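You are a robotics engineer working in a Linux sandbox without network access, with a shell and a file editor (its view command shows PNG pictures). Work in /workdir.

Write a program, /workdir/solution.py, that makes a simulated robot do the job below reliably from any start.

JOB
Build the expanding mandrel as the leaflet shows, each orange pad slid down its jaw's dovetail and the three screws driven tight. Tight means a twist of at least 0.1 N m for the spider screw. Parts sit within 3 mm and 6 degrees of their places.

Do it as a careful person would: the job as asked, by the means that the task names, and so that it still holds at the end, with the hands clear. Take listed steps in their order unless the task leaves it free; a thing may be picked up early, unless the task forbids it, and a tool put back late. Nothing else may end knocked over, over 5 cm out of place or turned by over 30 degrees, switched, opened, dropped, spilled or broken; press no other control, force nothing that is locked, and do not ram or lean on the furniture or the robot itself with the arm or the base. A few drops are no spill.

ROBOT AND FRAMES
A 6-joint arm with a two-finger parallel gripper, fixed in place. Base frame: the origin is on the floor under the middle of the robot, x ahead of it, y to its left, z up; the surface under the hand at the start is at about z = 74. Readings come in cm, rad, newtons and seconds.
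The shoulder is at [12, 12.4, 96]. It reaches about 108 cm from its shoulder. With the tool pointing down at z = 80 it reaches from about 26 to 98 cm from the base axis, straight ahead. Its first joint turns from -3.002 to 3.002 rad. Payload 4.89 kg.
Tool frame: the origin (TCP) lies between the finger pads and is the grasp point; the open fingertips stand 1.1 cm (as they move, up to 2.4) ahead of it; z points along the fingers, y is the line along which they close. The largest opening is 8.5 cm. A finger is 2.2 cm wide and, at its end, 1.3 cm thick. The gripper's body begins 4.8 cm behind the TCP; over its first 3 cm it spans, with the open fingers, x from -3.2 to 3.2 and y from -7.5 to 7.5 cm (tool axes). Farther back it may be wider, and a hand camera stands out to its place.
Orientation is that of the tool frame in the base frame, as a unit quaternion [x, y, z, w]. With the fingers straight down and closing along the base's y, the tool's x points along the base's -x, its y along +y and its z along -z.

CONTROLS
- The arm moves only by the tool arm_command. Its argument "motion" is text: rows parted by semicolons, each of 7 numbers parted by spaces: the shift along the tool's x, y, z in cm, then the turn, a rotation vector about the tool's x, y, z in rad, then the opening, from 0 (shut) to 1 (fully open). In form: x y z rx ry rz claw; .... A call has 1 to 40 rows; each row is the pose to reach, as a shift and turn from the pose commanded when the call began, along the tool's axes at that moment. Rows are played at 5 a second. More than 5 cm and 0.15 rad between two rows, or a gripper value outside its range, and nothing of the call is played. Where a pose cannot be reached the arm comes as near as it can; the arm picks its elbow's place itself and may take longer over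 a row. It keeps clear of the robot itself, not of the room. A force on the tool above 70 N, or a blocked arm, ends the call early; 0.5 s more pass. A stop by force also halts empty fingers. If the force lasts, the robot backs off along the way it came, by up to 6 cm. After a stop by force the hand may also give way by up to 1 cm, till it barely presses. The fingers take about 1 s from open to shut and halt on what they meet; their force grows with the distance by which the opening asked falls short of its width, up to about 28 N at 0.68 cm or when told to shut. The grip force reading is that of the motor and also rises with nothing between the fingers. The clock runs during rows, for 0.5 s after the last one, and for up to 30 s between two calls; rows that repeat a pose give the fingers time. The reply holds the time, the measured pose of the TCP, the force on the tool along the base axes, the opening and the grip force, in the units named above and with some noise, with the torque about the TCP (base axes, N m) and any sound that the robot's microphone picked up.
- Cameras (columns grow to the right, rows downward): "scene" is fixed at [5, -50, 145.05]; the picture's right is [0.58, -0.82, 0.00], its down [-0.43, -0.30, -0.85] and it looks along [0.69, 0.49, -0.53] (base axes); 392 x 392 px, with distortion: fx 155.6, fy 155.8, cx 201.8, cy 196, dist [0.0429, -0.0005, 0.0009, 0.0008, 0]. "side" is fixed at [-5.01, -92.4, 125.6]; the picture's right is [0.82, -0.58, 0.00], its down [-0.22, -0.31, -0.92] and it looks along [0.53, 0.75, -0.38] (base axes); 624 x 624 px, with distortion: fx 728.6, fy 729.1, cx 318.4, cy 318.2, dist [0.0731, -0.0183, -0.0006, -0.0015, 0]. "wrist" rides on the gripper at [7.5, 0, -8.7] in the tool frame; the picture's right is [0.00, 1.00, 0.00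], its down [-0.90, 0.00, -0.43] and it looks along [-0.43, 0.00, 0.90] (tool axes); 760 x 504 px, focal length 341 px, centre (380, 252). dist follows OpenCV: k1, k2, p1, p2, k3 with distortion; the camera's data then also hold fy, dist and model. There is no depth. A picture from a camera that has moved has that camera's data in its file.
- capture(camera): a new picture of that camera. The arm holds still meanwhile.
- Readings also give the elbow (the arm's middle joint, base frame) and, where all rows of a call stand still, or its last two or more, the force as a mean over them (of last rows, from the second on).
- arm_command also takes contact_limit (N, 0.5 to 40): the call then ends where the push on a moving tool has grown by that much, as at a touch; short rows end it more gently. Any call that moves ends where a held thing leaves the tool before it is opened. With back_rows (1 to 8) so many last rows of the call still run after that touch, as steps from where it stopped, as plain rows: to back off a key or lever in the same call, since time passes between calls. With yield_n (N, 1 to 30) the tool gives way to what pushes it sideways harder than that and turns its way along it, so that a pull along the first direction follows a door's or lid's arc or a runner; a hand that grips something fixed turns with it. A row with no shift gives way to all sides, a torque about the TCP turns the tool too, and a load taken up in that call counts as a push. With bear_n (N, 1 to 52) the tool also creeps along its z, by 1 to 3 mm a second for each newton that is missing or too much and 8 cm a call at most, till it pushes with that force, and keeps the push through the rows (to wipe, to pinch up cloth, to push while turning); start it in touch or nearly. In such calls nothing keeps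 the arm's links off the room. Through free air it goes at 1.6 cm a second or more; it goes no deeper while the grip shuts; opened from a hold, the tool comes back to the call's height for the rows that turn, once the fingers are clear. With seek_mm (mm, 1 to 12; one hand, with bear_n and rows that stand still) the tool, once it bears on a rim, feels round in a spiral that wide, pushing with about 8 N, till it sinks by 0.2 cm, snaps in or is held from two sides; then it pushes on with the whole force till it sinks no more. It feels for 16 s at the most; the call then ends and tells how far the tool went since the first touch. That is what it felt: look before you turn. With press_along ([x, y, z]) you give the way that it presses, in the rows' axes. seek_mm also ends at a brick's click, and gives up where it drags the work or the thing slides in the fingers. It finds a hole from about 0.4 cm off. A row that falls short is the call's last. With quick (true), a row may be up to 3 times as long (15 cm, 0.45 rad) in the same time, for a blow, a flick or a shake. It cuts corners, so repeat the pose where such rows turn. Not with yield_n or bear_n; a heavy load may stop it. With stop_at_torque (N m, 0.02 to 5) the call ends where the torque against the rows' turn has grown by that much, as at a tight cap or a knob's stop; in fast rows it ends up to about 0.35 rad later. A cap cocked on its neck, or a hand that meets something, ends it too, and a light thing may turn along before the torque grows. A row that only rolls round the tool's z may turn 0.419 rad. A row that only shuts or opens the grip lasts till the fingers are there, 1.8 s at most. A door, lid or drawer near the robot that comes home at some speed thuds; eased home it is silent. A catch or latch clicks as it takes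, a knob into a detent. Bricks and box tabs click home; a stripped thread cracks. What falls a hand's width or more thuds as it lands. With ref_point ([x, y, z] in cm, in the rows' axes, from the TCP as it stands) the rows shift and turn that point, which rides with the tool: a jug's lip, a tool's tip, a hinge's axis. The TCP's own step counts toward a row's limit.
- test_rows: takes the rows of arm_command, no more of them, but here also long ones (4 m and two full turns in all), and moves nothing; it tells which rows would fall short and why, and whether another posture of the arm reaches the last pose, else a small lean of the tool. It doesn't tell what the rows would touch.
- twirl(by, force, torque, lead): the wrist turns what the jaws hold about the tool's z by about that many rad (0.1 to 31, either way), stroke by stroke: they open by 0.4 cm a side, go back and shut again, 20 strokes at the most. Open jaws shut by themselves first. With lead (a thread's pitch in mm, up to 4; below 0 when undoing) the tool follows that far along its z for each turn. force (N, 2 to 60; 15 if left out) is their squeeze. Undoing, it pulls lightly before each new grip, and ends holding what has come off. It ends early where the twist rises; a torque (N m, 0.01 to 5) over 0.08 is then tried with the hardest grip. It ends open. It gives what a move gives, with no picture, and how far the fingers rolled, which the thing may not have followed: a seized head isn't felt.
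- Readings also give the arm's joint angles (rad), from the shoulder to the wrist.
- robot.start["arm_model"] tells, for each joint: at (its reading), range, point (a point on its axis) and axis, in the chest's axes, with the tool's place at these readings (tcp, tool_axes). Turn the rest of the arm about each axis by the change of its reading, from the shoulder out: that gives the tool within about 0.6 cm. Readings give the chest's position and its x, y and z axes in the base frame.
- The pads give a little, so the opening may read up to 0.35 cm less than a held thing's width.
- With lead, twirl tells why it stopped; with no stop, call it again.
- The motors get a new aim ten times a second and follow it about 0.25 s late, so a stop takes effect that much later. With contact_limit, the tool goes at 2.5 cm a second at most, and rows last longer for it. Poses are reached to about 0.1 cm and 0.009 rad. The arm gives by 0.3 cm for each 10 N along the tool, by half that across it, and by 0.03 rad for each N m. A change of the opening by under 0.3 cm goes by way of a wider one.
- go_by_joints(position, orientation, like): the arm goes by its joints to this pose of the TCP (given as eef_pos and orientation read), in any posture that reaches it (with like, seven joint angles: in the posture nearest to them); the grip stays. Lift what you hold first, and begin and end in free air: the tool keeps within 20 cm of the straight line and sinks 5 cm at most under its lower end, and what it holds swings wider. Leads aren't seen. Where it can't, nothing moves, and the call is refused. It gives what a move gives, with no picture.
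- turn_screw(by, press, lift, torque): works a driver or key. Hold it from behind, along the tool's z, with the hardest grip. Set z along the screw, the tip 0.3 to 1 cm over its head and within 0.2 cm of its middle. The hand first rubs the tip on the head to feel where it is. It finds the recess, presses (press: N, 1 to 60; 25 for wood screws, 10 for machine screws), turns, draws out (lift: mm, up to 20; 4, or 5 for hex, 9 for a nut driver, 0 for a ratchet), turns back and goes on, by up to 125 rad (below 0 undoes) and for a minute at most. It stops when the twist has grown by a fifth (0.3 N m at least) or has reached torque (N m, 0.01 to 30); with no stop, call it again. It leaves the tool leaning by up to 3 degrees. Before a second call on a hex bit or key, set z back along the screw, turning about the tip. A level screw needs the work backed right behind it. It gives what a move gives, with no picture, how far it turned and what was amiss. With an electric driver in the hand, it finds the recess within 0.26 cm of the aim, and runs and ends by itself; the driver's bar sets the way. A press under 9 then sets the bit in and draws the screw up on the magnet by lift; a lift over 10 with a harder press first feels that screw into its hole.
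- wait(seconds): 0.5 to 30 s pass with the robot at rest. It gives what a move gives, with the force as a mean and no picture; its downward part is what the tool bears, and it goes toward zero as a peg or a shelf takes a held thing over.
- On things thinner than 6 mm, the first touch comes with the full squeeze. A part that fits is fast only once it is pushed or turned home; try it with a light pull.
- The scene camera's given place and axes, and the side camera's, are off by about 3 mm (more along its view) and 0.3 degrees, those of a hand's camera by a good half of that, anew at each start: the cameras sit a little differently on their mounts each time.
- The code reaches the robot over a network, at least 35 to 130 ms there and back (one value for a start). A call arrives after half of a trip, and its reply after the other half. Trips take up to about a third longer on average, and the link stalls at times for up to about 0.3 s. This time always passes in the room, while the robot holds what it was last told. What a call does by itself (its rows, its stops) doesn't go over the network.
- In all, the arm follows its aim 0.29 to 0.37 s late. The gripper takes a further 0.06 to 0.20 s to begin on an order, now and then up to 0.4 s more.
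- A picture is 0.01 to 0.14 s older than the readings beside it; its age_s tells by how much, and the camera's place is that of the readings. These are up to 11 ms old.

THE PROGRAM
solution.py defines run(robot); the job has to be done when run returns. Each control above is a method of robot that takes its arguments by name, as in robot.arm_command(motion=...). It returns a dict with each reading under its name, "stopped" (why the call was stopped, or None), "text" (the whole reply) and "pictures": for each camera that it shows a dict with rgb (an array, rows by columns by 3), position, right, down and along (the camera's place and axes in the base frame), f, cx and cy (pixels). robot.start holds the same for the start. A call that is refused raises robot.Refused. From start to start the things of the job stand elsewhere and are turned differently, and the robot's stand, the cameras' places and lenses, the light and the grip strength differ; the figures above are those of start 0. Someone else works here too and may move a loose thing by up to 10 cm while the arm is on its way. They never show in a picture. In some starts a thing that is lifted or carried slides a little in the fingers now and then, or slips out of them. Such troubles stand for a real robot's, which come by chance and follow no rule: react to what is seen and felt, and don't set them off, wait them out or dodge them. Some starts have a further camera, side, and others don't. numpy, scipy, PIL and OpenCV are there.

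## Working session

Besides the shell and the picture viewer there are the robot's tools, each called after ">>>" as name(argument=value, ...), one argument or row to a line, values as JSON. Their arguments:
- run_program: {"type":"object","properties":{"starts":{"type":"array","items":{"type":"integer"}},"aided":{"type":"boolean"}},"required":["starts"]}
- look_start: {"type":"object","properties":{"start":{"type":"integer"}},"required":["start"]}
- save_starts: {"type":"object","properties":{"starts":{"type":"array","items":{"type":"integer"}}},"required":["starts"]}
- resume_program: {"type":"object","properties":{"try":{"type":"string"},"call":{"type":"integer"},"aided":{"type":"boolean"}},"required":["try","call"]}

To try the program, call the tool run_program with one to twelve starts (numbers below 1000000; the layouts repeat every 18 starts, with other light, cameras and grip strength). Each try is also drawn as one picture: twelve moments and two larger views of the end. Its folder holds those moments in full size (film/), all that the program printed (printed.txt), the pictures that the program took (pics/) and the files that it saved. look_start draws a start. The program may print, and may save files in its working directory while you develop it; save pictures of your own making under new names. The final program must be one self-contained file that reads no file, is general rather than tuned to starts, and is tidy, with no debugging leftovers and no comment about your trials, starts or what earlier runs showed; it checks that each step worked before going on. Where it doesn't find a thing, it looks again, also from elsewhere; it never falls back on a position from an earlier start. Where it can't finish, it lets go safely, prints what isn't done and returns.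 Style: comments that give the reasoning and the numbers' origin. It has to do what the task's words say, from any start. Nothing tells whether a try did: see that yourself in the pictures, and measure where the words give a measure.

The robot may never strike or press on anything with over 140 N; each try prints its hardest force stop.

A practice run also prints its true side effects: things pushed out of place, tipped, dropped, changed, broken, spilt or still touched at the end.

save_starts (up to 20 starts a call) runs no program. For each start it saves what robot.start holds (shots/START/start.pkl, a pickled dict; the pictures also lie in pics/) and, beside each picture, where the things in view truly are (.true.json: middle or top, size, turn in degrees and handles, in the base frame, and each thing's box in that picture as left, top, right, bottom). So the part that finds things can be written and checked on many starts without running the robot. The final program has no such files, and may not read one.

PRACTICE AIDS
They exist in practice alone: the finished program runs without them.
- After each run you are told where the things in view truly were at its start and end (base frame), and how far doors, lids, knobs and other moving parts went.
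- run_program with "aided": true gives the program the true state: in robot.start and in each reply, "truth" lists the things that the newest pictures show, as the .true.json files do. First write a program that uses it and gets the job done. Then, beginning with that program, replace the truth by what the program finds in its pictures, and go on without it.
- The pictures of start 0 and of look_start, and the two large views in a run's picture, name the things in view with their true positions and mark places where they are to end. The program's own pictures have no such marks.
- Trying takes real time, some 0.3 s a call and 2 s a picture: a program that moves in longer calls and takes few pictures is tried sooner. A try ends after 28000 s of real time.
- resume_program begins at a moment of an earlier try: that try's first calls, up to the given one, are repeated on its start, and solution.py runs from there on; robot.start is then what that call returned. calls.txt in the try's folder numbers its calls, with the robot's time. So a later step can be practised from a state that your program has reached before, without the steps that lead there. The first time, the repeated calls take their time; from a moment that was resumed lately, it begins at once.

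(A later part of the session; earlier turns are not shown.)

View /workdir/tmp/c.png

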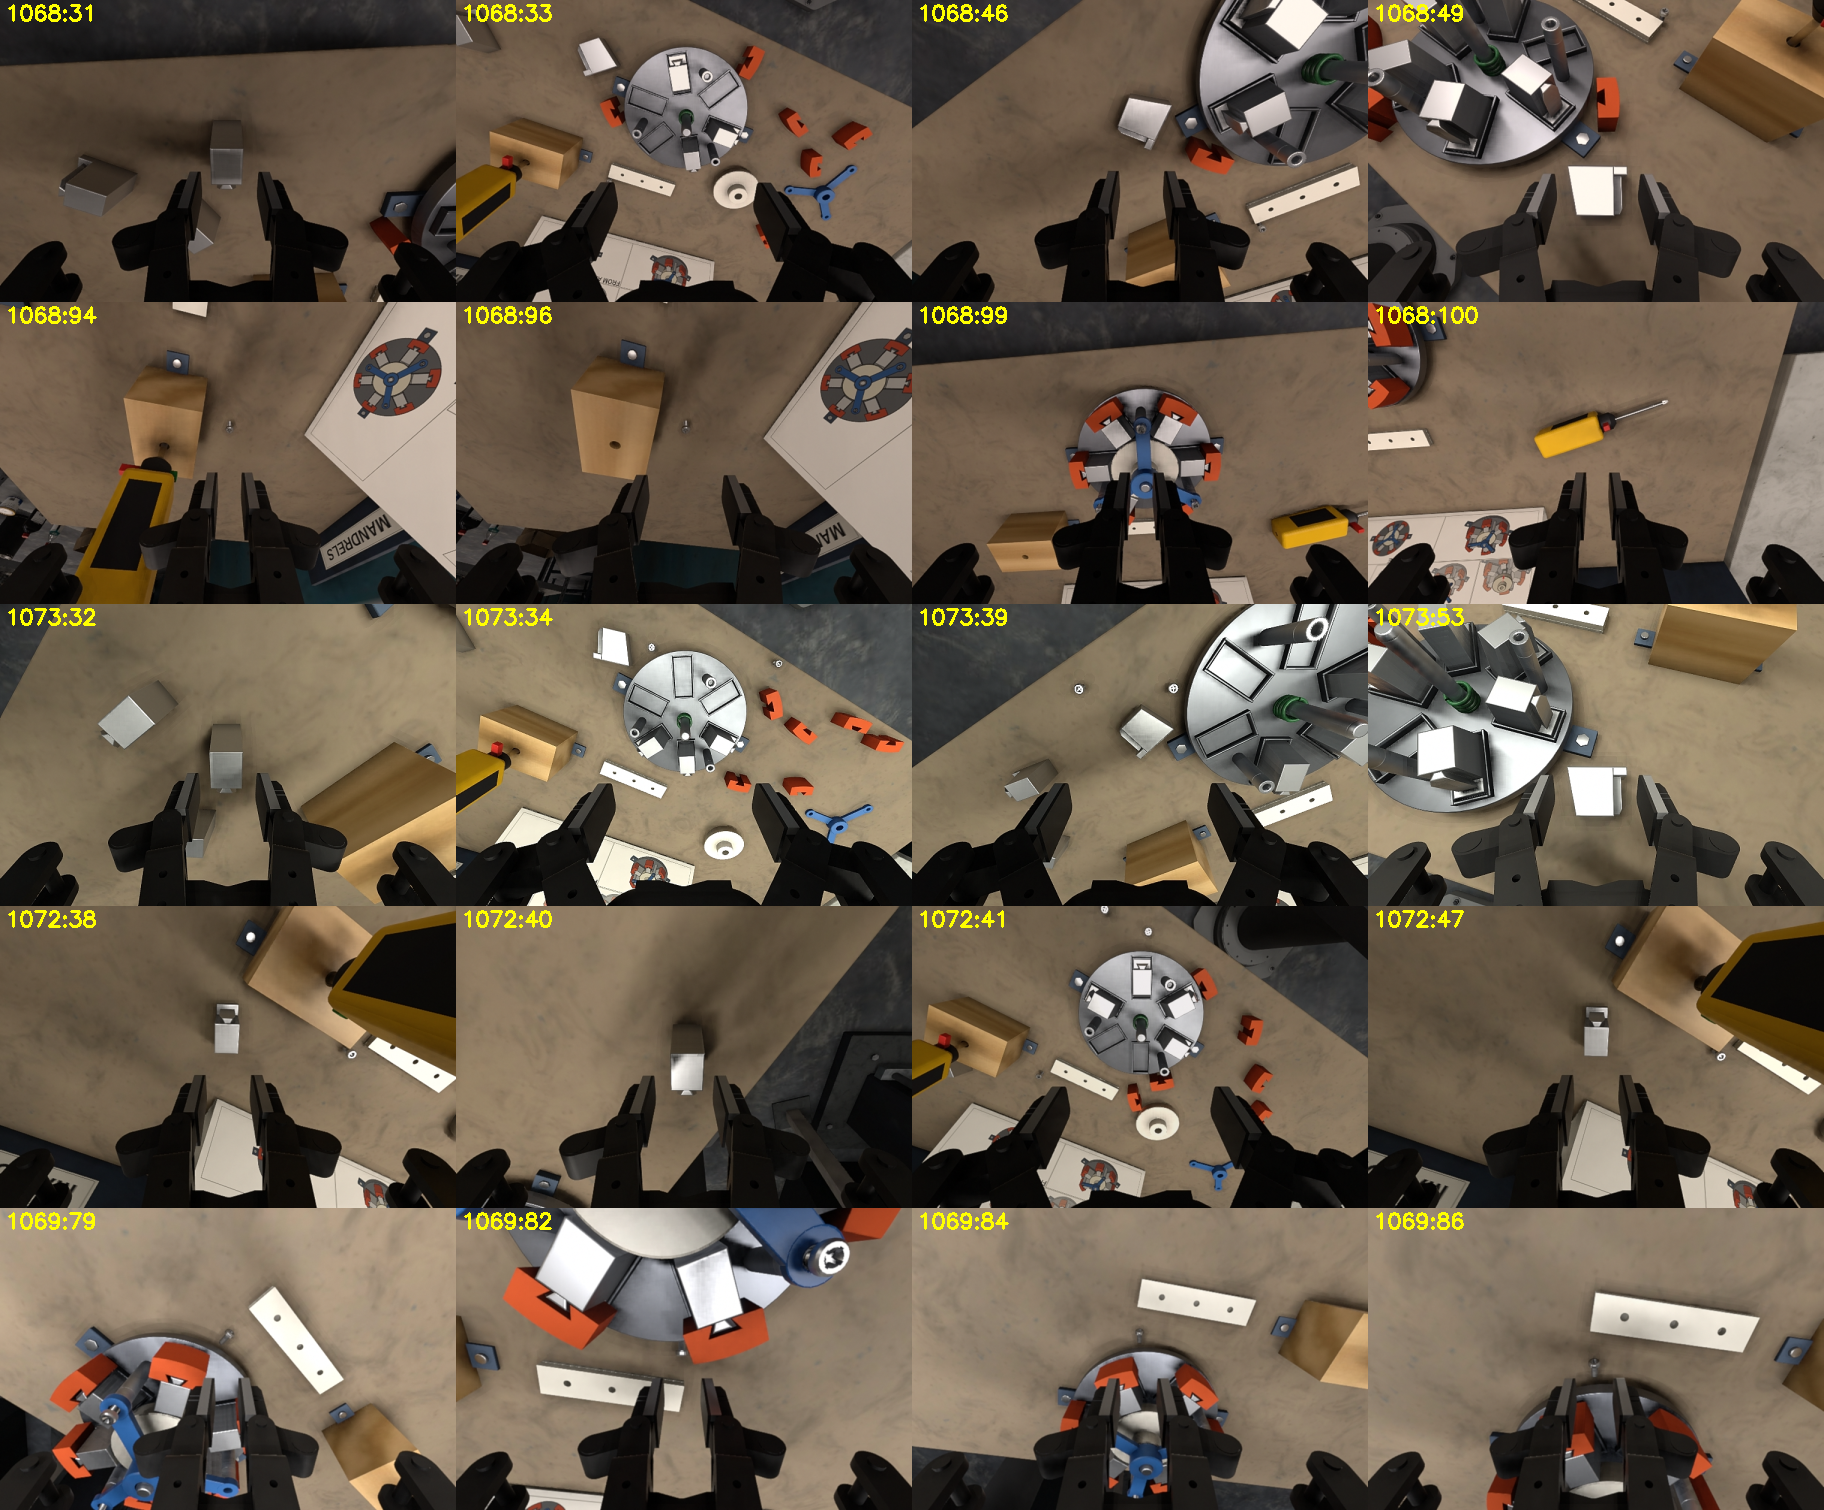

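View /workdir/tmp/sheet1071.png

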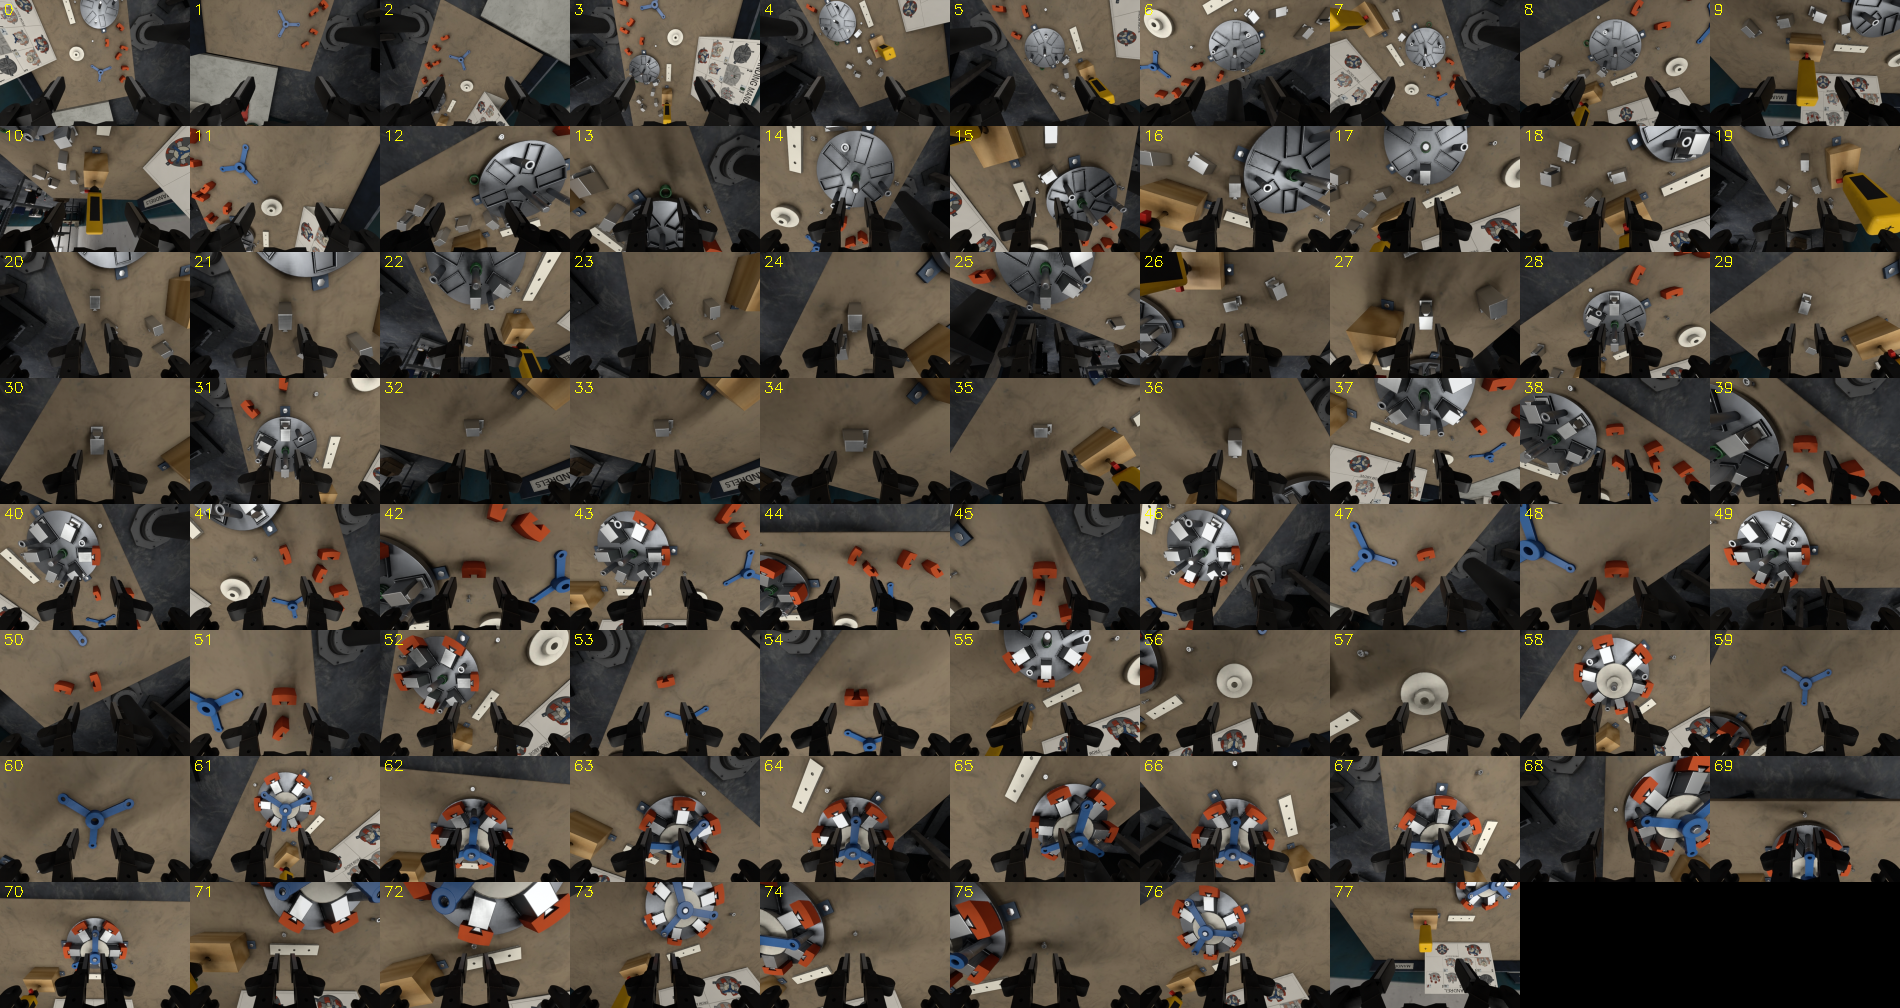

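View /workdir/tmp/sheet1070.png

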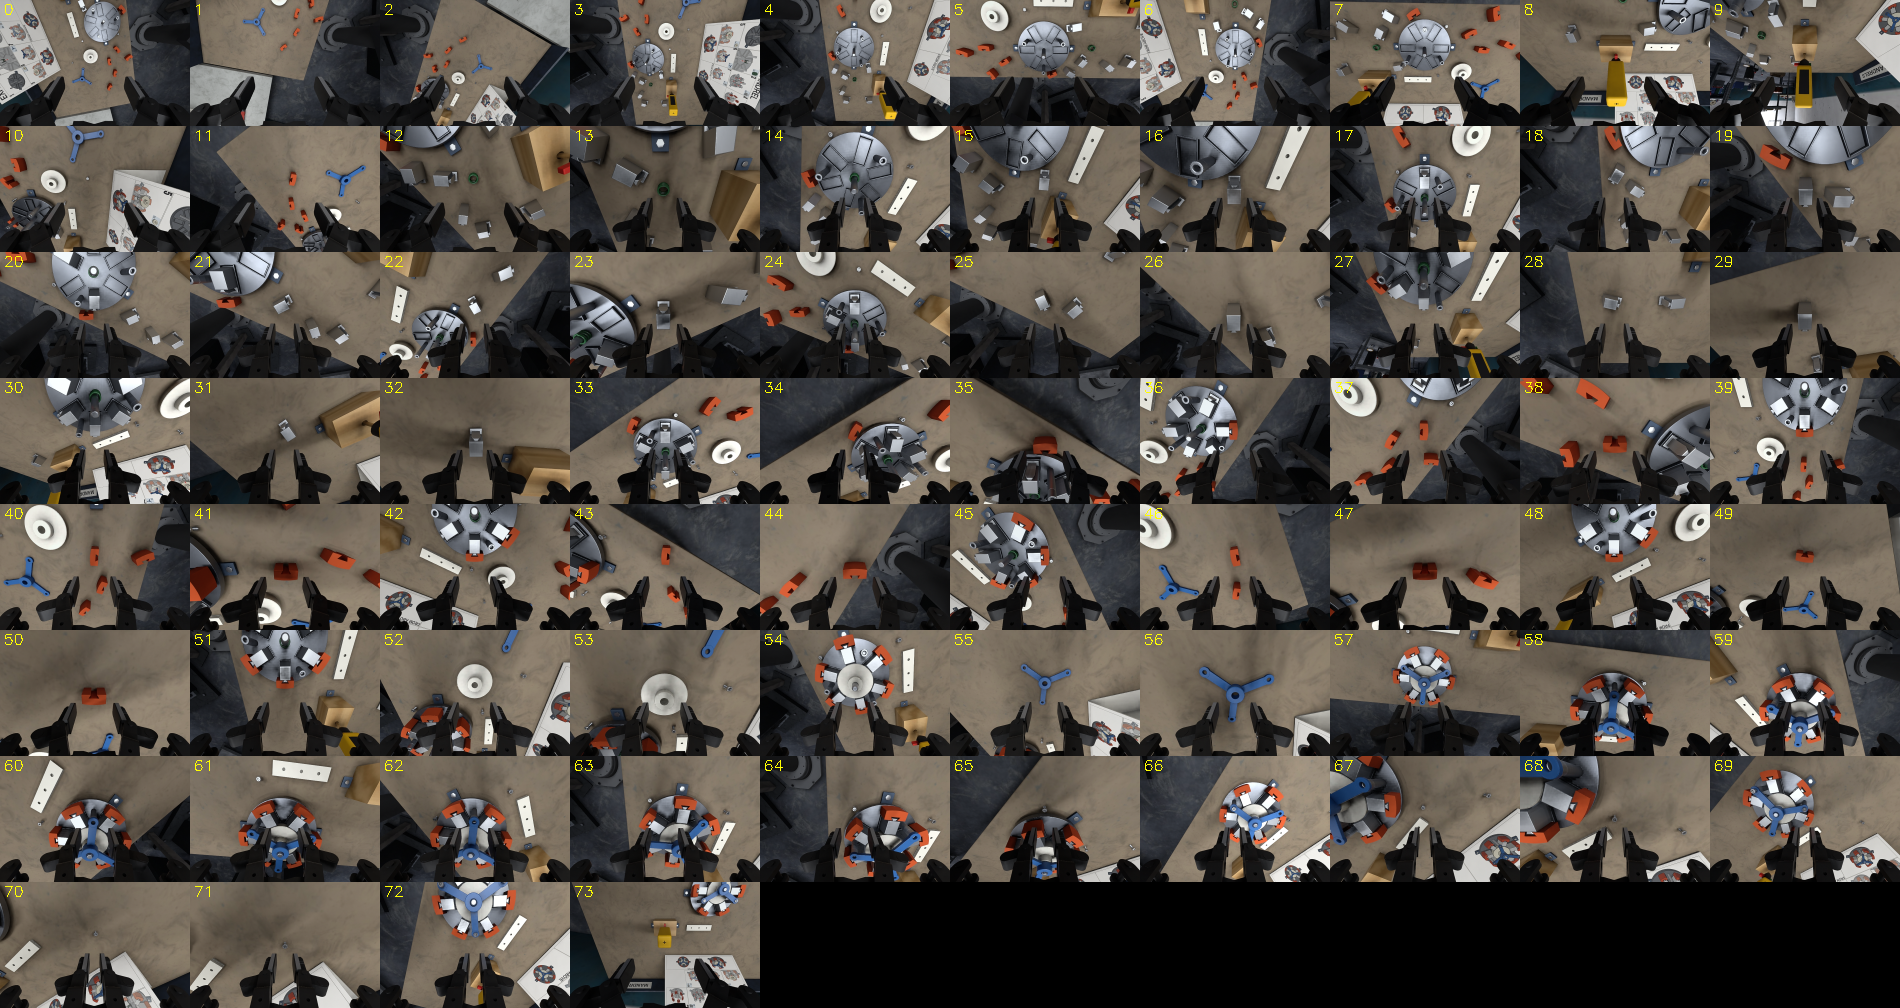

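```bash
cd /workdir; sed -n 2195,2262p solution.py; grep -nE "lay_driver|lay_down|clear_driver|driver_aside|def .*clear" solution.py; sed -n 570,590p runs/044_start1068/calls.txt
```

```text
            except Stopped:
                mishap = True
        if mishap or not is_done():
            raise Failure(trouble)

    def fit_parts(self):
        for kind, count in PARTS.items():
            self.persist(lambda: self.try_part(kind),
                         lambda: [thing.kind for thing in self.world.fitted].count(kind) == count,
                         20 + 6 * count, f'a {kind} would not go into its place')

    # ---- The driver -------------------------------------------------------------------------

    def drawn_driver(self):
        """A place that, with the 6 cm of any way down, has the bit clear of the block."""
        return shifted(self.driver_home, 3 * UP)

    def check_block(self):
        """See whether the driver stands in its block; if not, it counts as missing."""
        world, shun, shares = self.world, [], []
        driver = world.fixed.setdefault('driver', Thing('driver', self.driver_home))
        self.arm.opening = FULLY_OPEN
        # Black patches and glare leave only half of its body yellow at worst. One that lies
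        # behind the block may fill as much of that outline, but not from two sides.
        for view in filter(None, (self.look_at(driver, shun) for _ in range(3))):
            shares.append(agreement(view, driver, np.float32(view.classes['yellow']))[0])
            if shares[-1] > 0.7 or sum(share > 0.35 for share in shares) > 1:
                return
        world.remove(driver)
        world.doubt(driver.middle, 30)

    def return_driver(self):
        if self.insert(self.driver_home) is None:
            self.set_down()
        else:
            self.release(self.driver_home)
            self.check_block()

    def stand_driver(self):
        """Bring a driver that lies on the bench back into its block."""
        driver = self.choose('driver')
        if driver and self.examine(driver):
            choices = [[self.driver_home], [self.drawn_driver()]]
            plan = plan_move(self.arm, self.world.things(), driver, choices, True)
            if plan is None:
                self.put_aside(driver)
            elif self.take(plan):
                self.return_driver()

    def rake(self, screw):
        """Push a screw that the fingers can't get at into the open, with the driver's thin bit."""
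        arm, world, ways = self.arm, self.world, circle(1, 0, sides=24)
        if 'driver' not in world.fixed:
            return self.stand_driver()
        driver, base = world.fixed['driver'], world.fixed['base']
        plan = plan_move(arm, world.things(), driver, [[self.drawn_driver()]], True)
        space = np.minimum(world.room_left([screw]), world.inset)
        ways = ways[np.argsort(-sum(on_map(space, screw.middle + far * ways) for far in (3, 6)))]
        ways = ways[:10] * max(3.5, PLATE_RADIUS + 2.5 - distance(pose(screw.middle), base.pose))
        # The screw may swing round the bit, so there is a stroke to either side as well.
        room = Room(arm, world.things([screw, driver]))
        strokes = [stroke for aside in (0, 0.7, -0.7) * bool(plan)
                   if (stroke := plan_stroke(room, plan.grasp, screw, ways, aside))]
        if not strokes or not self.take(plan):
            return
        world.doubt(screw.middle, 15)
        for place, way in strokes:
            axis = place[:3, 2]
210:    def clearance(self, points):
1360:    def clearance(self, tool, opening, held=None, enough=1.5):
1890:    def draw_clear(self):
2109:    def clear_base(self, kind):
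570 1198.8 s capture
571 1206.2 s arm_command
572 1206.3 s capture
573 1224.4 s arm_command
574 1225.9 s arm_command
575 1230.6 s arm_command
576 1232.5 s arm_command
577 1235.7 s arm_command
578 1244.6 s arm_command
579 1248.3 s arm_command
580 1252.3 s arm_command
581 1253.4 s arm_command
582 1255.1 s arm_command
583 1257.7 s arm_command
584 1265.7 s arm_command
585 1265.8 s capture
586 1267.2 s arm_command
587 1267.2 s capture
588 1270.8 s arm_command
589 1270.9 s capture
590 1286.6 s arm_command
```

```bash
cd /workdir; sed -n 2100,2194p solution.py; sed -n 2262,2370p solution.py
```

```text
                self.give_up(thing)
        return accepted

    def give_up(self, thing):
        """A part is not in its place after all: it may lie on the base or on the bench nearby."""
        self.world.fitted.remove(thing)
        self.world.doubt(thing.middle, 25)
        self.astray = 4

    def clear_base(self, kind):
        """Take a stray part off the base, unless it has dropped into a place of its own."""
        world, thing = self.world, self.find_on_base(kind)
        tries = self.astray - 1 if thing else 0
        for place in self.places(kind) if thing else ():
            seated = Thing(kind, seat(kind, place))
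            off = (thing.middle - seated.middle) * (1, 1, kind != 'pad')  # a pad may stick halfway
            slant = np.hypot(*thing.pose[2, :2]) * thing.shape.radius
            if np.linalg.norm(off) < 0.4 and slant < 0.3:
                if self.accept(seated, kind != 'pad'):
                    thing, tries = None, 0
                break
        self.astray = tries
        if thing is not None:
            world.fixed[kind] = thing
            try:
                plan = self.plan_aside(thing)
                if plan is not None and self.take(plan):
                    self.set_down(plan.places[0])
                    self.astray = 0
                elif kind == 'screw':
                    self.rake(thing)
            finally:
                world.fixed.pop(kind, None)

    def put_aside(self, thing):
        plan = self.plan_detour(thing)
        if plan is None or not self.take(plan):
            return False
        self.set_down(plan.places[0])
        return True

    def try_part(self, kind):
        """One try at fitting a part of this kind."""
        if self.astray:
            return self.clear_base(kind)
        world, thing = self.world, self.choose(kind)
        if thing is None:
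            self.astray = 4
            return
        thing.tries += 1
        if not self.examine(thing):
            return
        # A screw can be righted on its way; any other part is first stood up and measured again.
        is_ready = kind == 'screw' or thing.pose[2, 2] > 0.99
        plan = is_ready and plan_move(self.arm, world.things(), thing, [self.places(kind)], True)
        if plan and self.take(plan):
            height = self.insert(plan.places[0])
            if height is None:
                self.set_down()  # it may have slid in the fingers; a new grip puts that right
                self.astray = 4 * (kind in world.missing())  # or a stray one may be in the way
            else:
                thing = self.release(seat(kind, plan.places[0]))
                world.loose.remove(thing)
                self.accept(thing, kind != 'pad' or height < 0.2)
        elif thing.tries > 1 or not is_ready:  # the others have had their turn
            if (plan or not self.put_aside(thing)) and kind == 'screw' and thing.tries > 2:
                self.rake(thing)

    def recover(self):
        """After a move has ended early: note what is lost, get clear, and put down what is held."""
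        lost = self.held and self.arm.grip(0) < self.held.width - 0.4 and self.held.held.kind
        if lost:
            self.held = None
            self.world.doubt(self.arm.tool[:3, 3], 30)
        if lost == 'driver':
            self.check_block()  # if it slips out early, it drops back in
        elif lost:
            self.astray = 4
        self.withdraw()
        if self.held and self.held.held.kind == 'driver':
            self.return_driver()
        elif self.held:
            self.set_down()

    def persist(self, step, is_done, tries, trouble):
        """Repeat a step, with a recovery from each mishap, till its aim is reached."""
        mishap = False
        for _ in range(tries):
            try:
                if mishap:
                    self.recover()
                    mishap = False
                if is_done():
                    return
                step()
            axis = place[:3, 2]
            entry = self.carry(shifted(place, 7 * axis))
            if entry is not None:
                arm.come_down(entry, point=self.held.held.pose[:3, 3])
                if not (arm.slide(shifted(entry, -5.5 * axis), 0.3, 2.0)
                        and arm.slide(shifted(entry, -7.2 * axis), 0.1, 2.0)):
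                    arm.rise(0.15)  # just off what it has touched
                arm.slide(shifted(arm.aim, way), 0.15, TOUCH)
                arm.slide(shifted(arm.aim, (entry[2, 3] - arm.aim[2, 3]) * axis), 0.5, TOUCH)
        world.remove(screw)
        self.return_driver()

    def find_recess(self, goal, top):
        """Touch a screw's head, too lightly to start the driver, till the bit is in the recess.

        The recess is 0.15 to 0.3 cm deep. If the first touch isn't at the height that is due,
        the highest one stands for the head's top: the driver may have slid in the grip.
        """
        arm, tip, heights = self.arm, self.held.held.pose[:3, 3], []
        for probe in PROBES:
            aim = shifted(goal, probe)
            arm.come_down(shifted(aim, 1.8 * UP), point=tip)
            is_empty = arm.slide(shifted(aim, -0.4 * UP), 0.08, 2.0)
            self.check_grip()
            height = (apply(arm.tool, tip) - apply(goal, tip))[2]
            depth = max(heights, default=top) - height
            if not is_empty and 0.11 < depth < 0.36:
                return True
            heights.append(height)
            arm.rise(goal[2, 3] + 2.4 - arm.aim[2, 3])
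            if is_empty:
                self.give_up(min((thing for thing in self.world.fitted if thing.kind == 'screw'),
                                 key=lambda screw: distance(screw.pose, goal @ pose(tip))))
            if is_empty or depth > 0.45:  # beside the head, the bit might lever the screw out
                break
        return False

    def drive(self, post, place):
        """Run one screw home. The driver starts when it is pushed on with more than 6 N."""
        arm, goal = self.arm, self.carry(place)
        for _ in range(2):
            if goal is None or not self.find_recess(goal, self.slack[post]):
                # A screw that misses its thread sinks to its head, which is 0.3 cm high. So next
                # time it is sought lower; the bit's magnet can draw it up again.
                self.slack[post] = max(self.slack[post] - 0.3, 0.3)
                break
            # A screw runs 0.6 cm to its seat; a twist that comes sooner would be a jam.
            start = arm.tool[2, 3]
            home = max(goal[2, 3] + 0.3, start - 0.45)
            for _ in range(2):
                # The stop is set at twice the 0.1 N m that the task asks for.
                twisted = arm.drive(apply(arm.tool @ self.held.held.pose, np.zeros(3)), 14, 0.2)
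                if twisted and goal[2, 3] - 0.4 < arm.tool[2, 3] < home:
                    return True
            self.slack[post] = np.clip(self.slack[post] + arm.tool[2, 3] - start, 0.3, HEAD_TOP)
            arm.rise(goal[2, 3] + 3 - arm.aim[2, 3])
        return False

    def use_driver(self):
        """One try at driving the slack screws, from the block and back: it centres the bit."""
        world, posts = self.world, list(self.slack)
        self.fit_parts()  # the bit may have found a screw missing
        if 'driver' not in world.fixed:
            return self.stand_driver()
        frames = spins(world.fixed['base'].pose, 3)
        choices = [spins(frames[k] @ level(POST_RADIUS, 0, BIT_HOME), 12) for k in posts]
        plan = plan_move(self.arm, world.things(), world.fixed['driver'],
                         choices + [[self.drawn_driver()]], True)
        if plan is None or not self.take(plan):
            self.measure_holder()
            self.check_block()
            return
        for post, place in zip(posts, plan.places):
            is_tight, top = self.drive(post, place), self.slack.pop(post)
            if not is_tight:
                self.slack[post] = top  # next time, with a new grip, it comes last
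                break
        self.return_driver()

    def build(self):
        self.find_fixtures()
        self.search_bench(PARTS, self.world.fixed['base'].middle)
        self.fit_parts()
        self.persist(self.use_driver, lambda: not self.slack and 'driver' in self.world.fixed,
                     15, 'the screws would not all be driven, and the driver put back')

    def finish(self):
        """Put down what is still held, and leave the hand open high over the work."""
        self.recover()
        bearing, radius, _, yaw, _ = self.arm.stance(self.arm.aim)
        if self.go(self.arm.tool_at(bearing, min(radius, 55), TABLE + 34, yaw, 0)):
            self.arm.grip(FULLY_OPEN)


def run(robot):
    job = Job(robot)
    for step in (job.build, job.finish):
        try:
            step()
        except (Failure, Stopped, robot.Refused) as trouble:
            print('Stopped:', trouble)
    fitted = [thing.kind for thing in job.world.fitted]
    left = [f'{count - fitted.count(kind)} {kind}(s) not fitted' for kind, count in PARTS.items()
            if fitted.count(kind) < count]
    if job.slack:
        left.append(f'{len(job.slack)} screw(s) not tight')
    if job.driver_home is not None and 'driver' not in job.world.fixed:
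        left.append('the driver is not in its block')
    print('Not done: ' + ', '.join(left) if left else 'The mandrel is built, its screws tight.')
```

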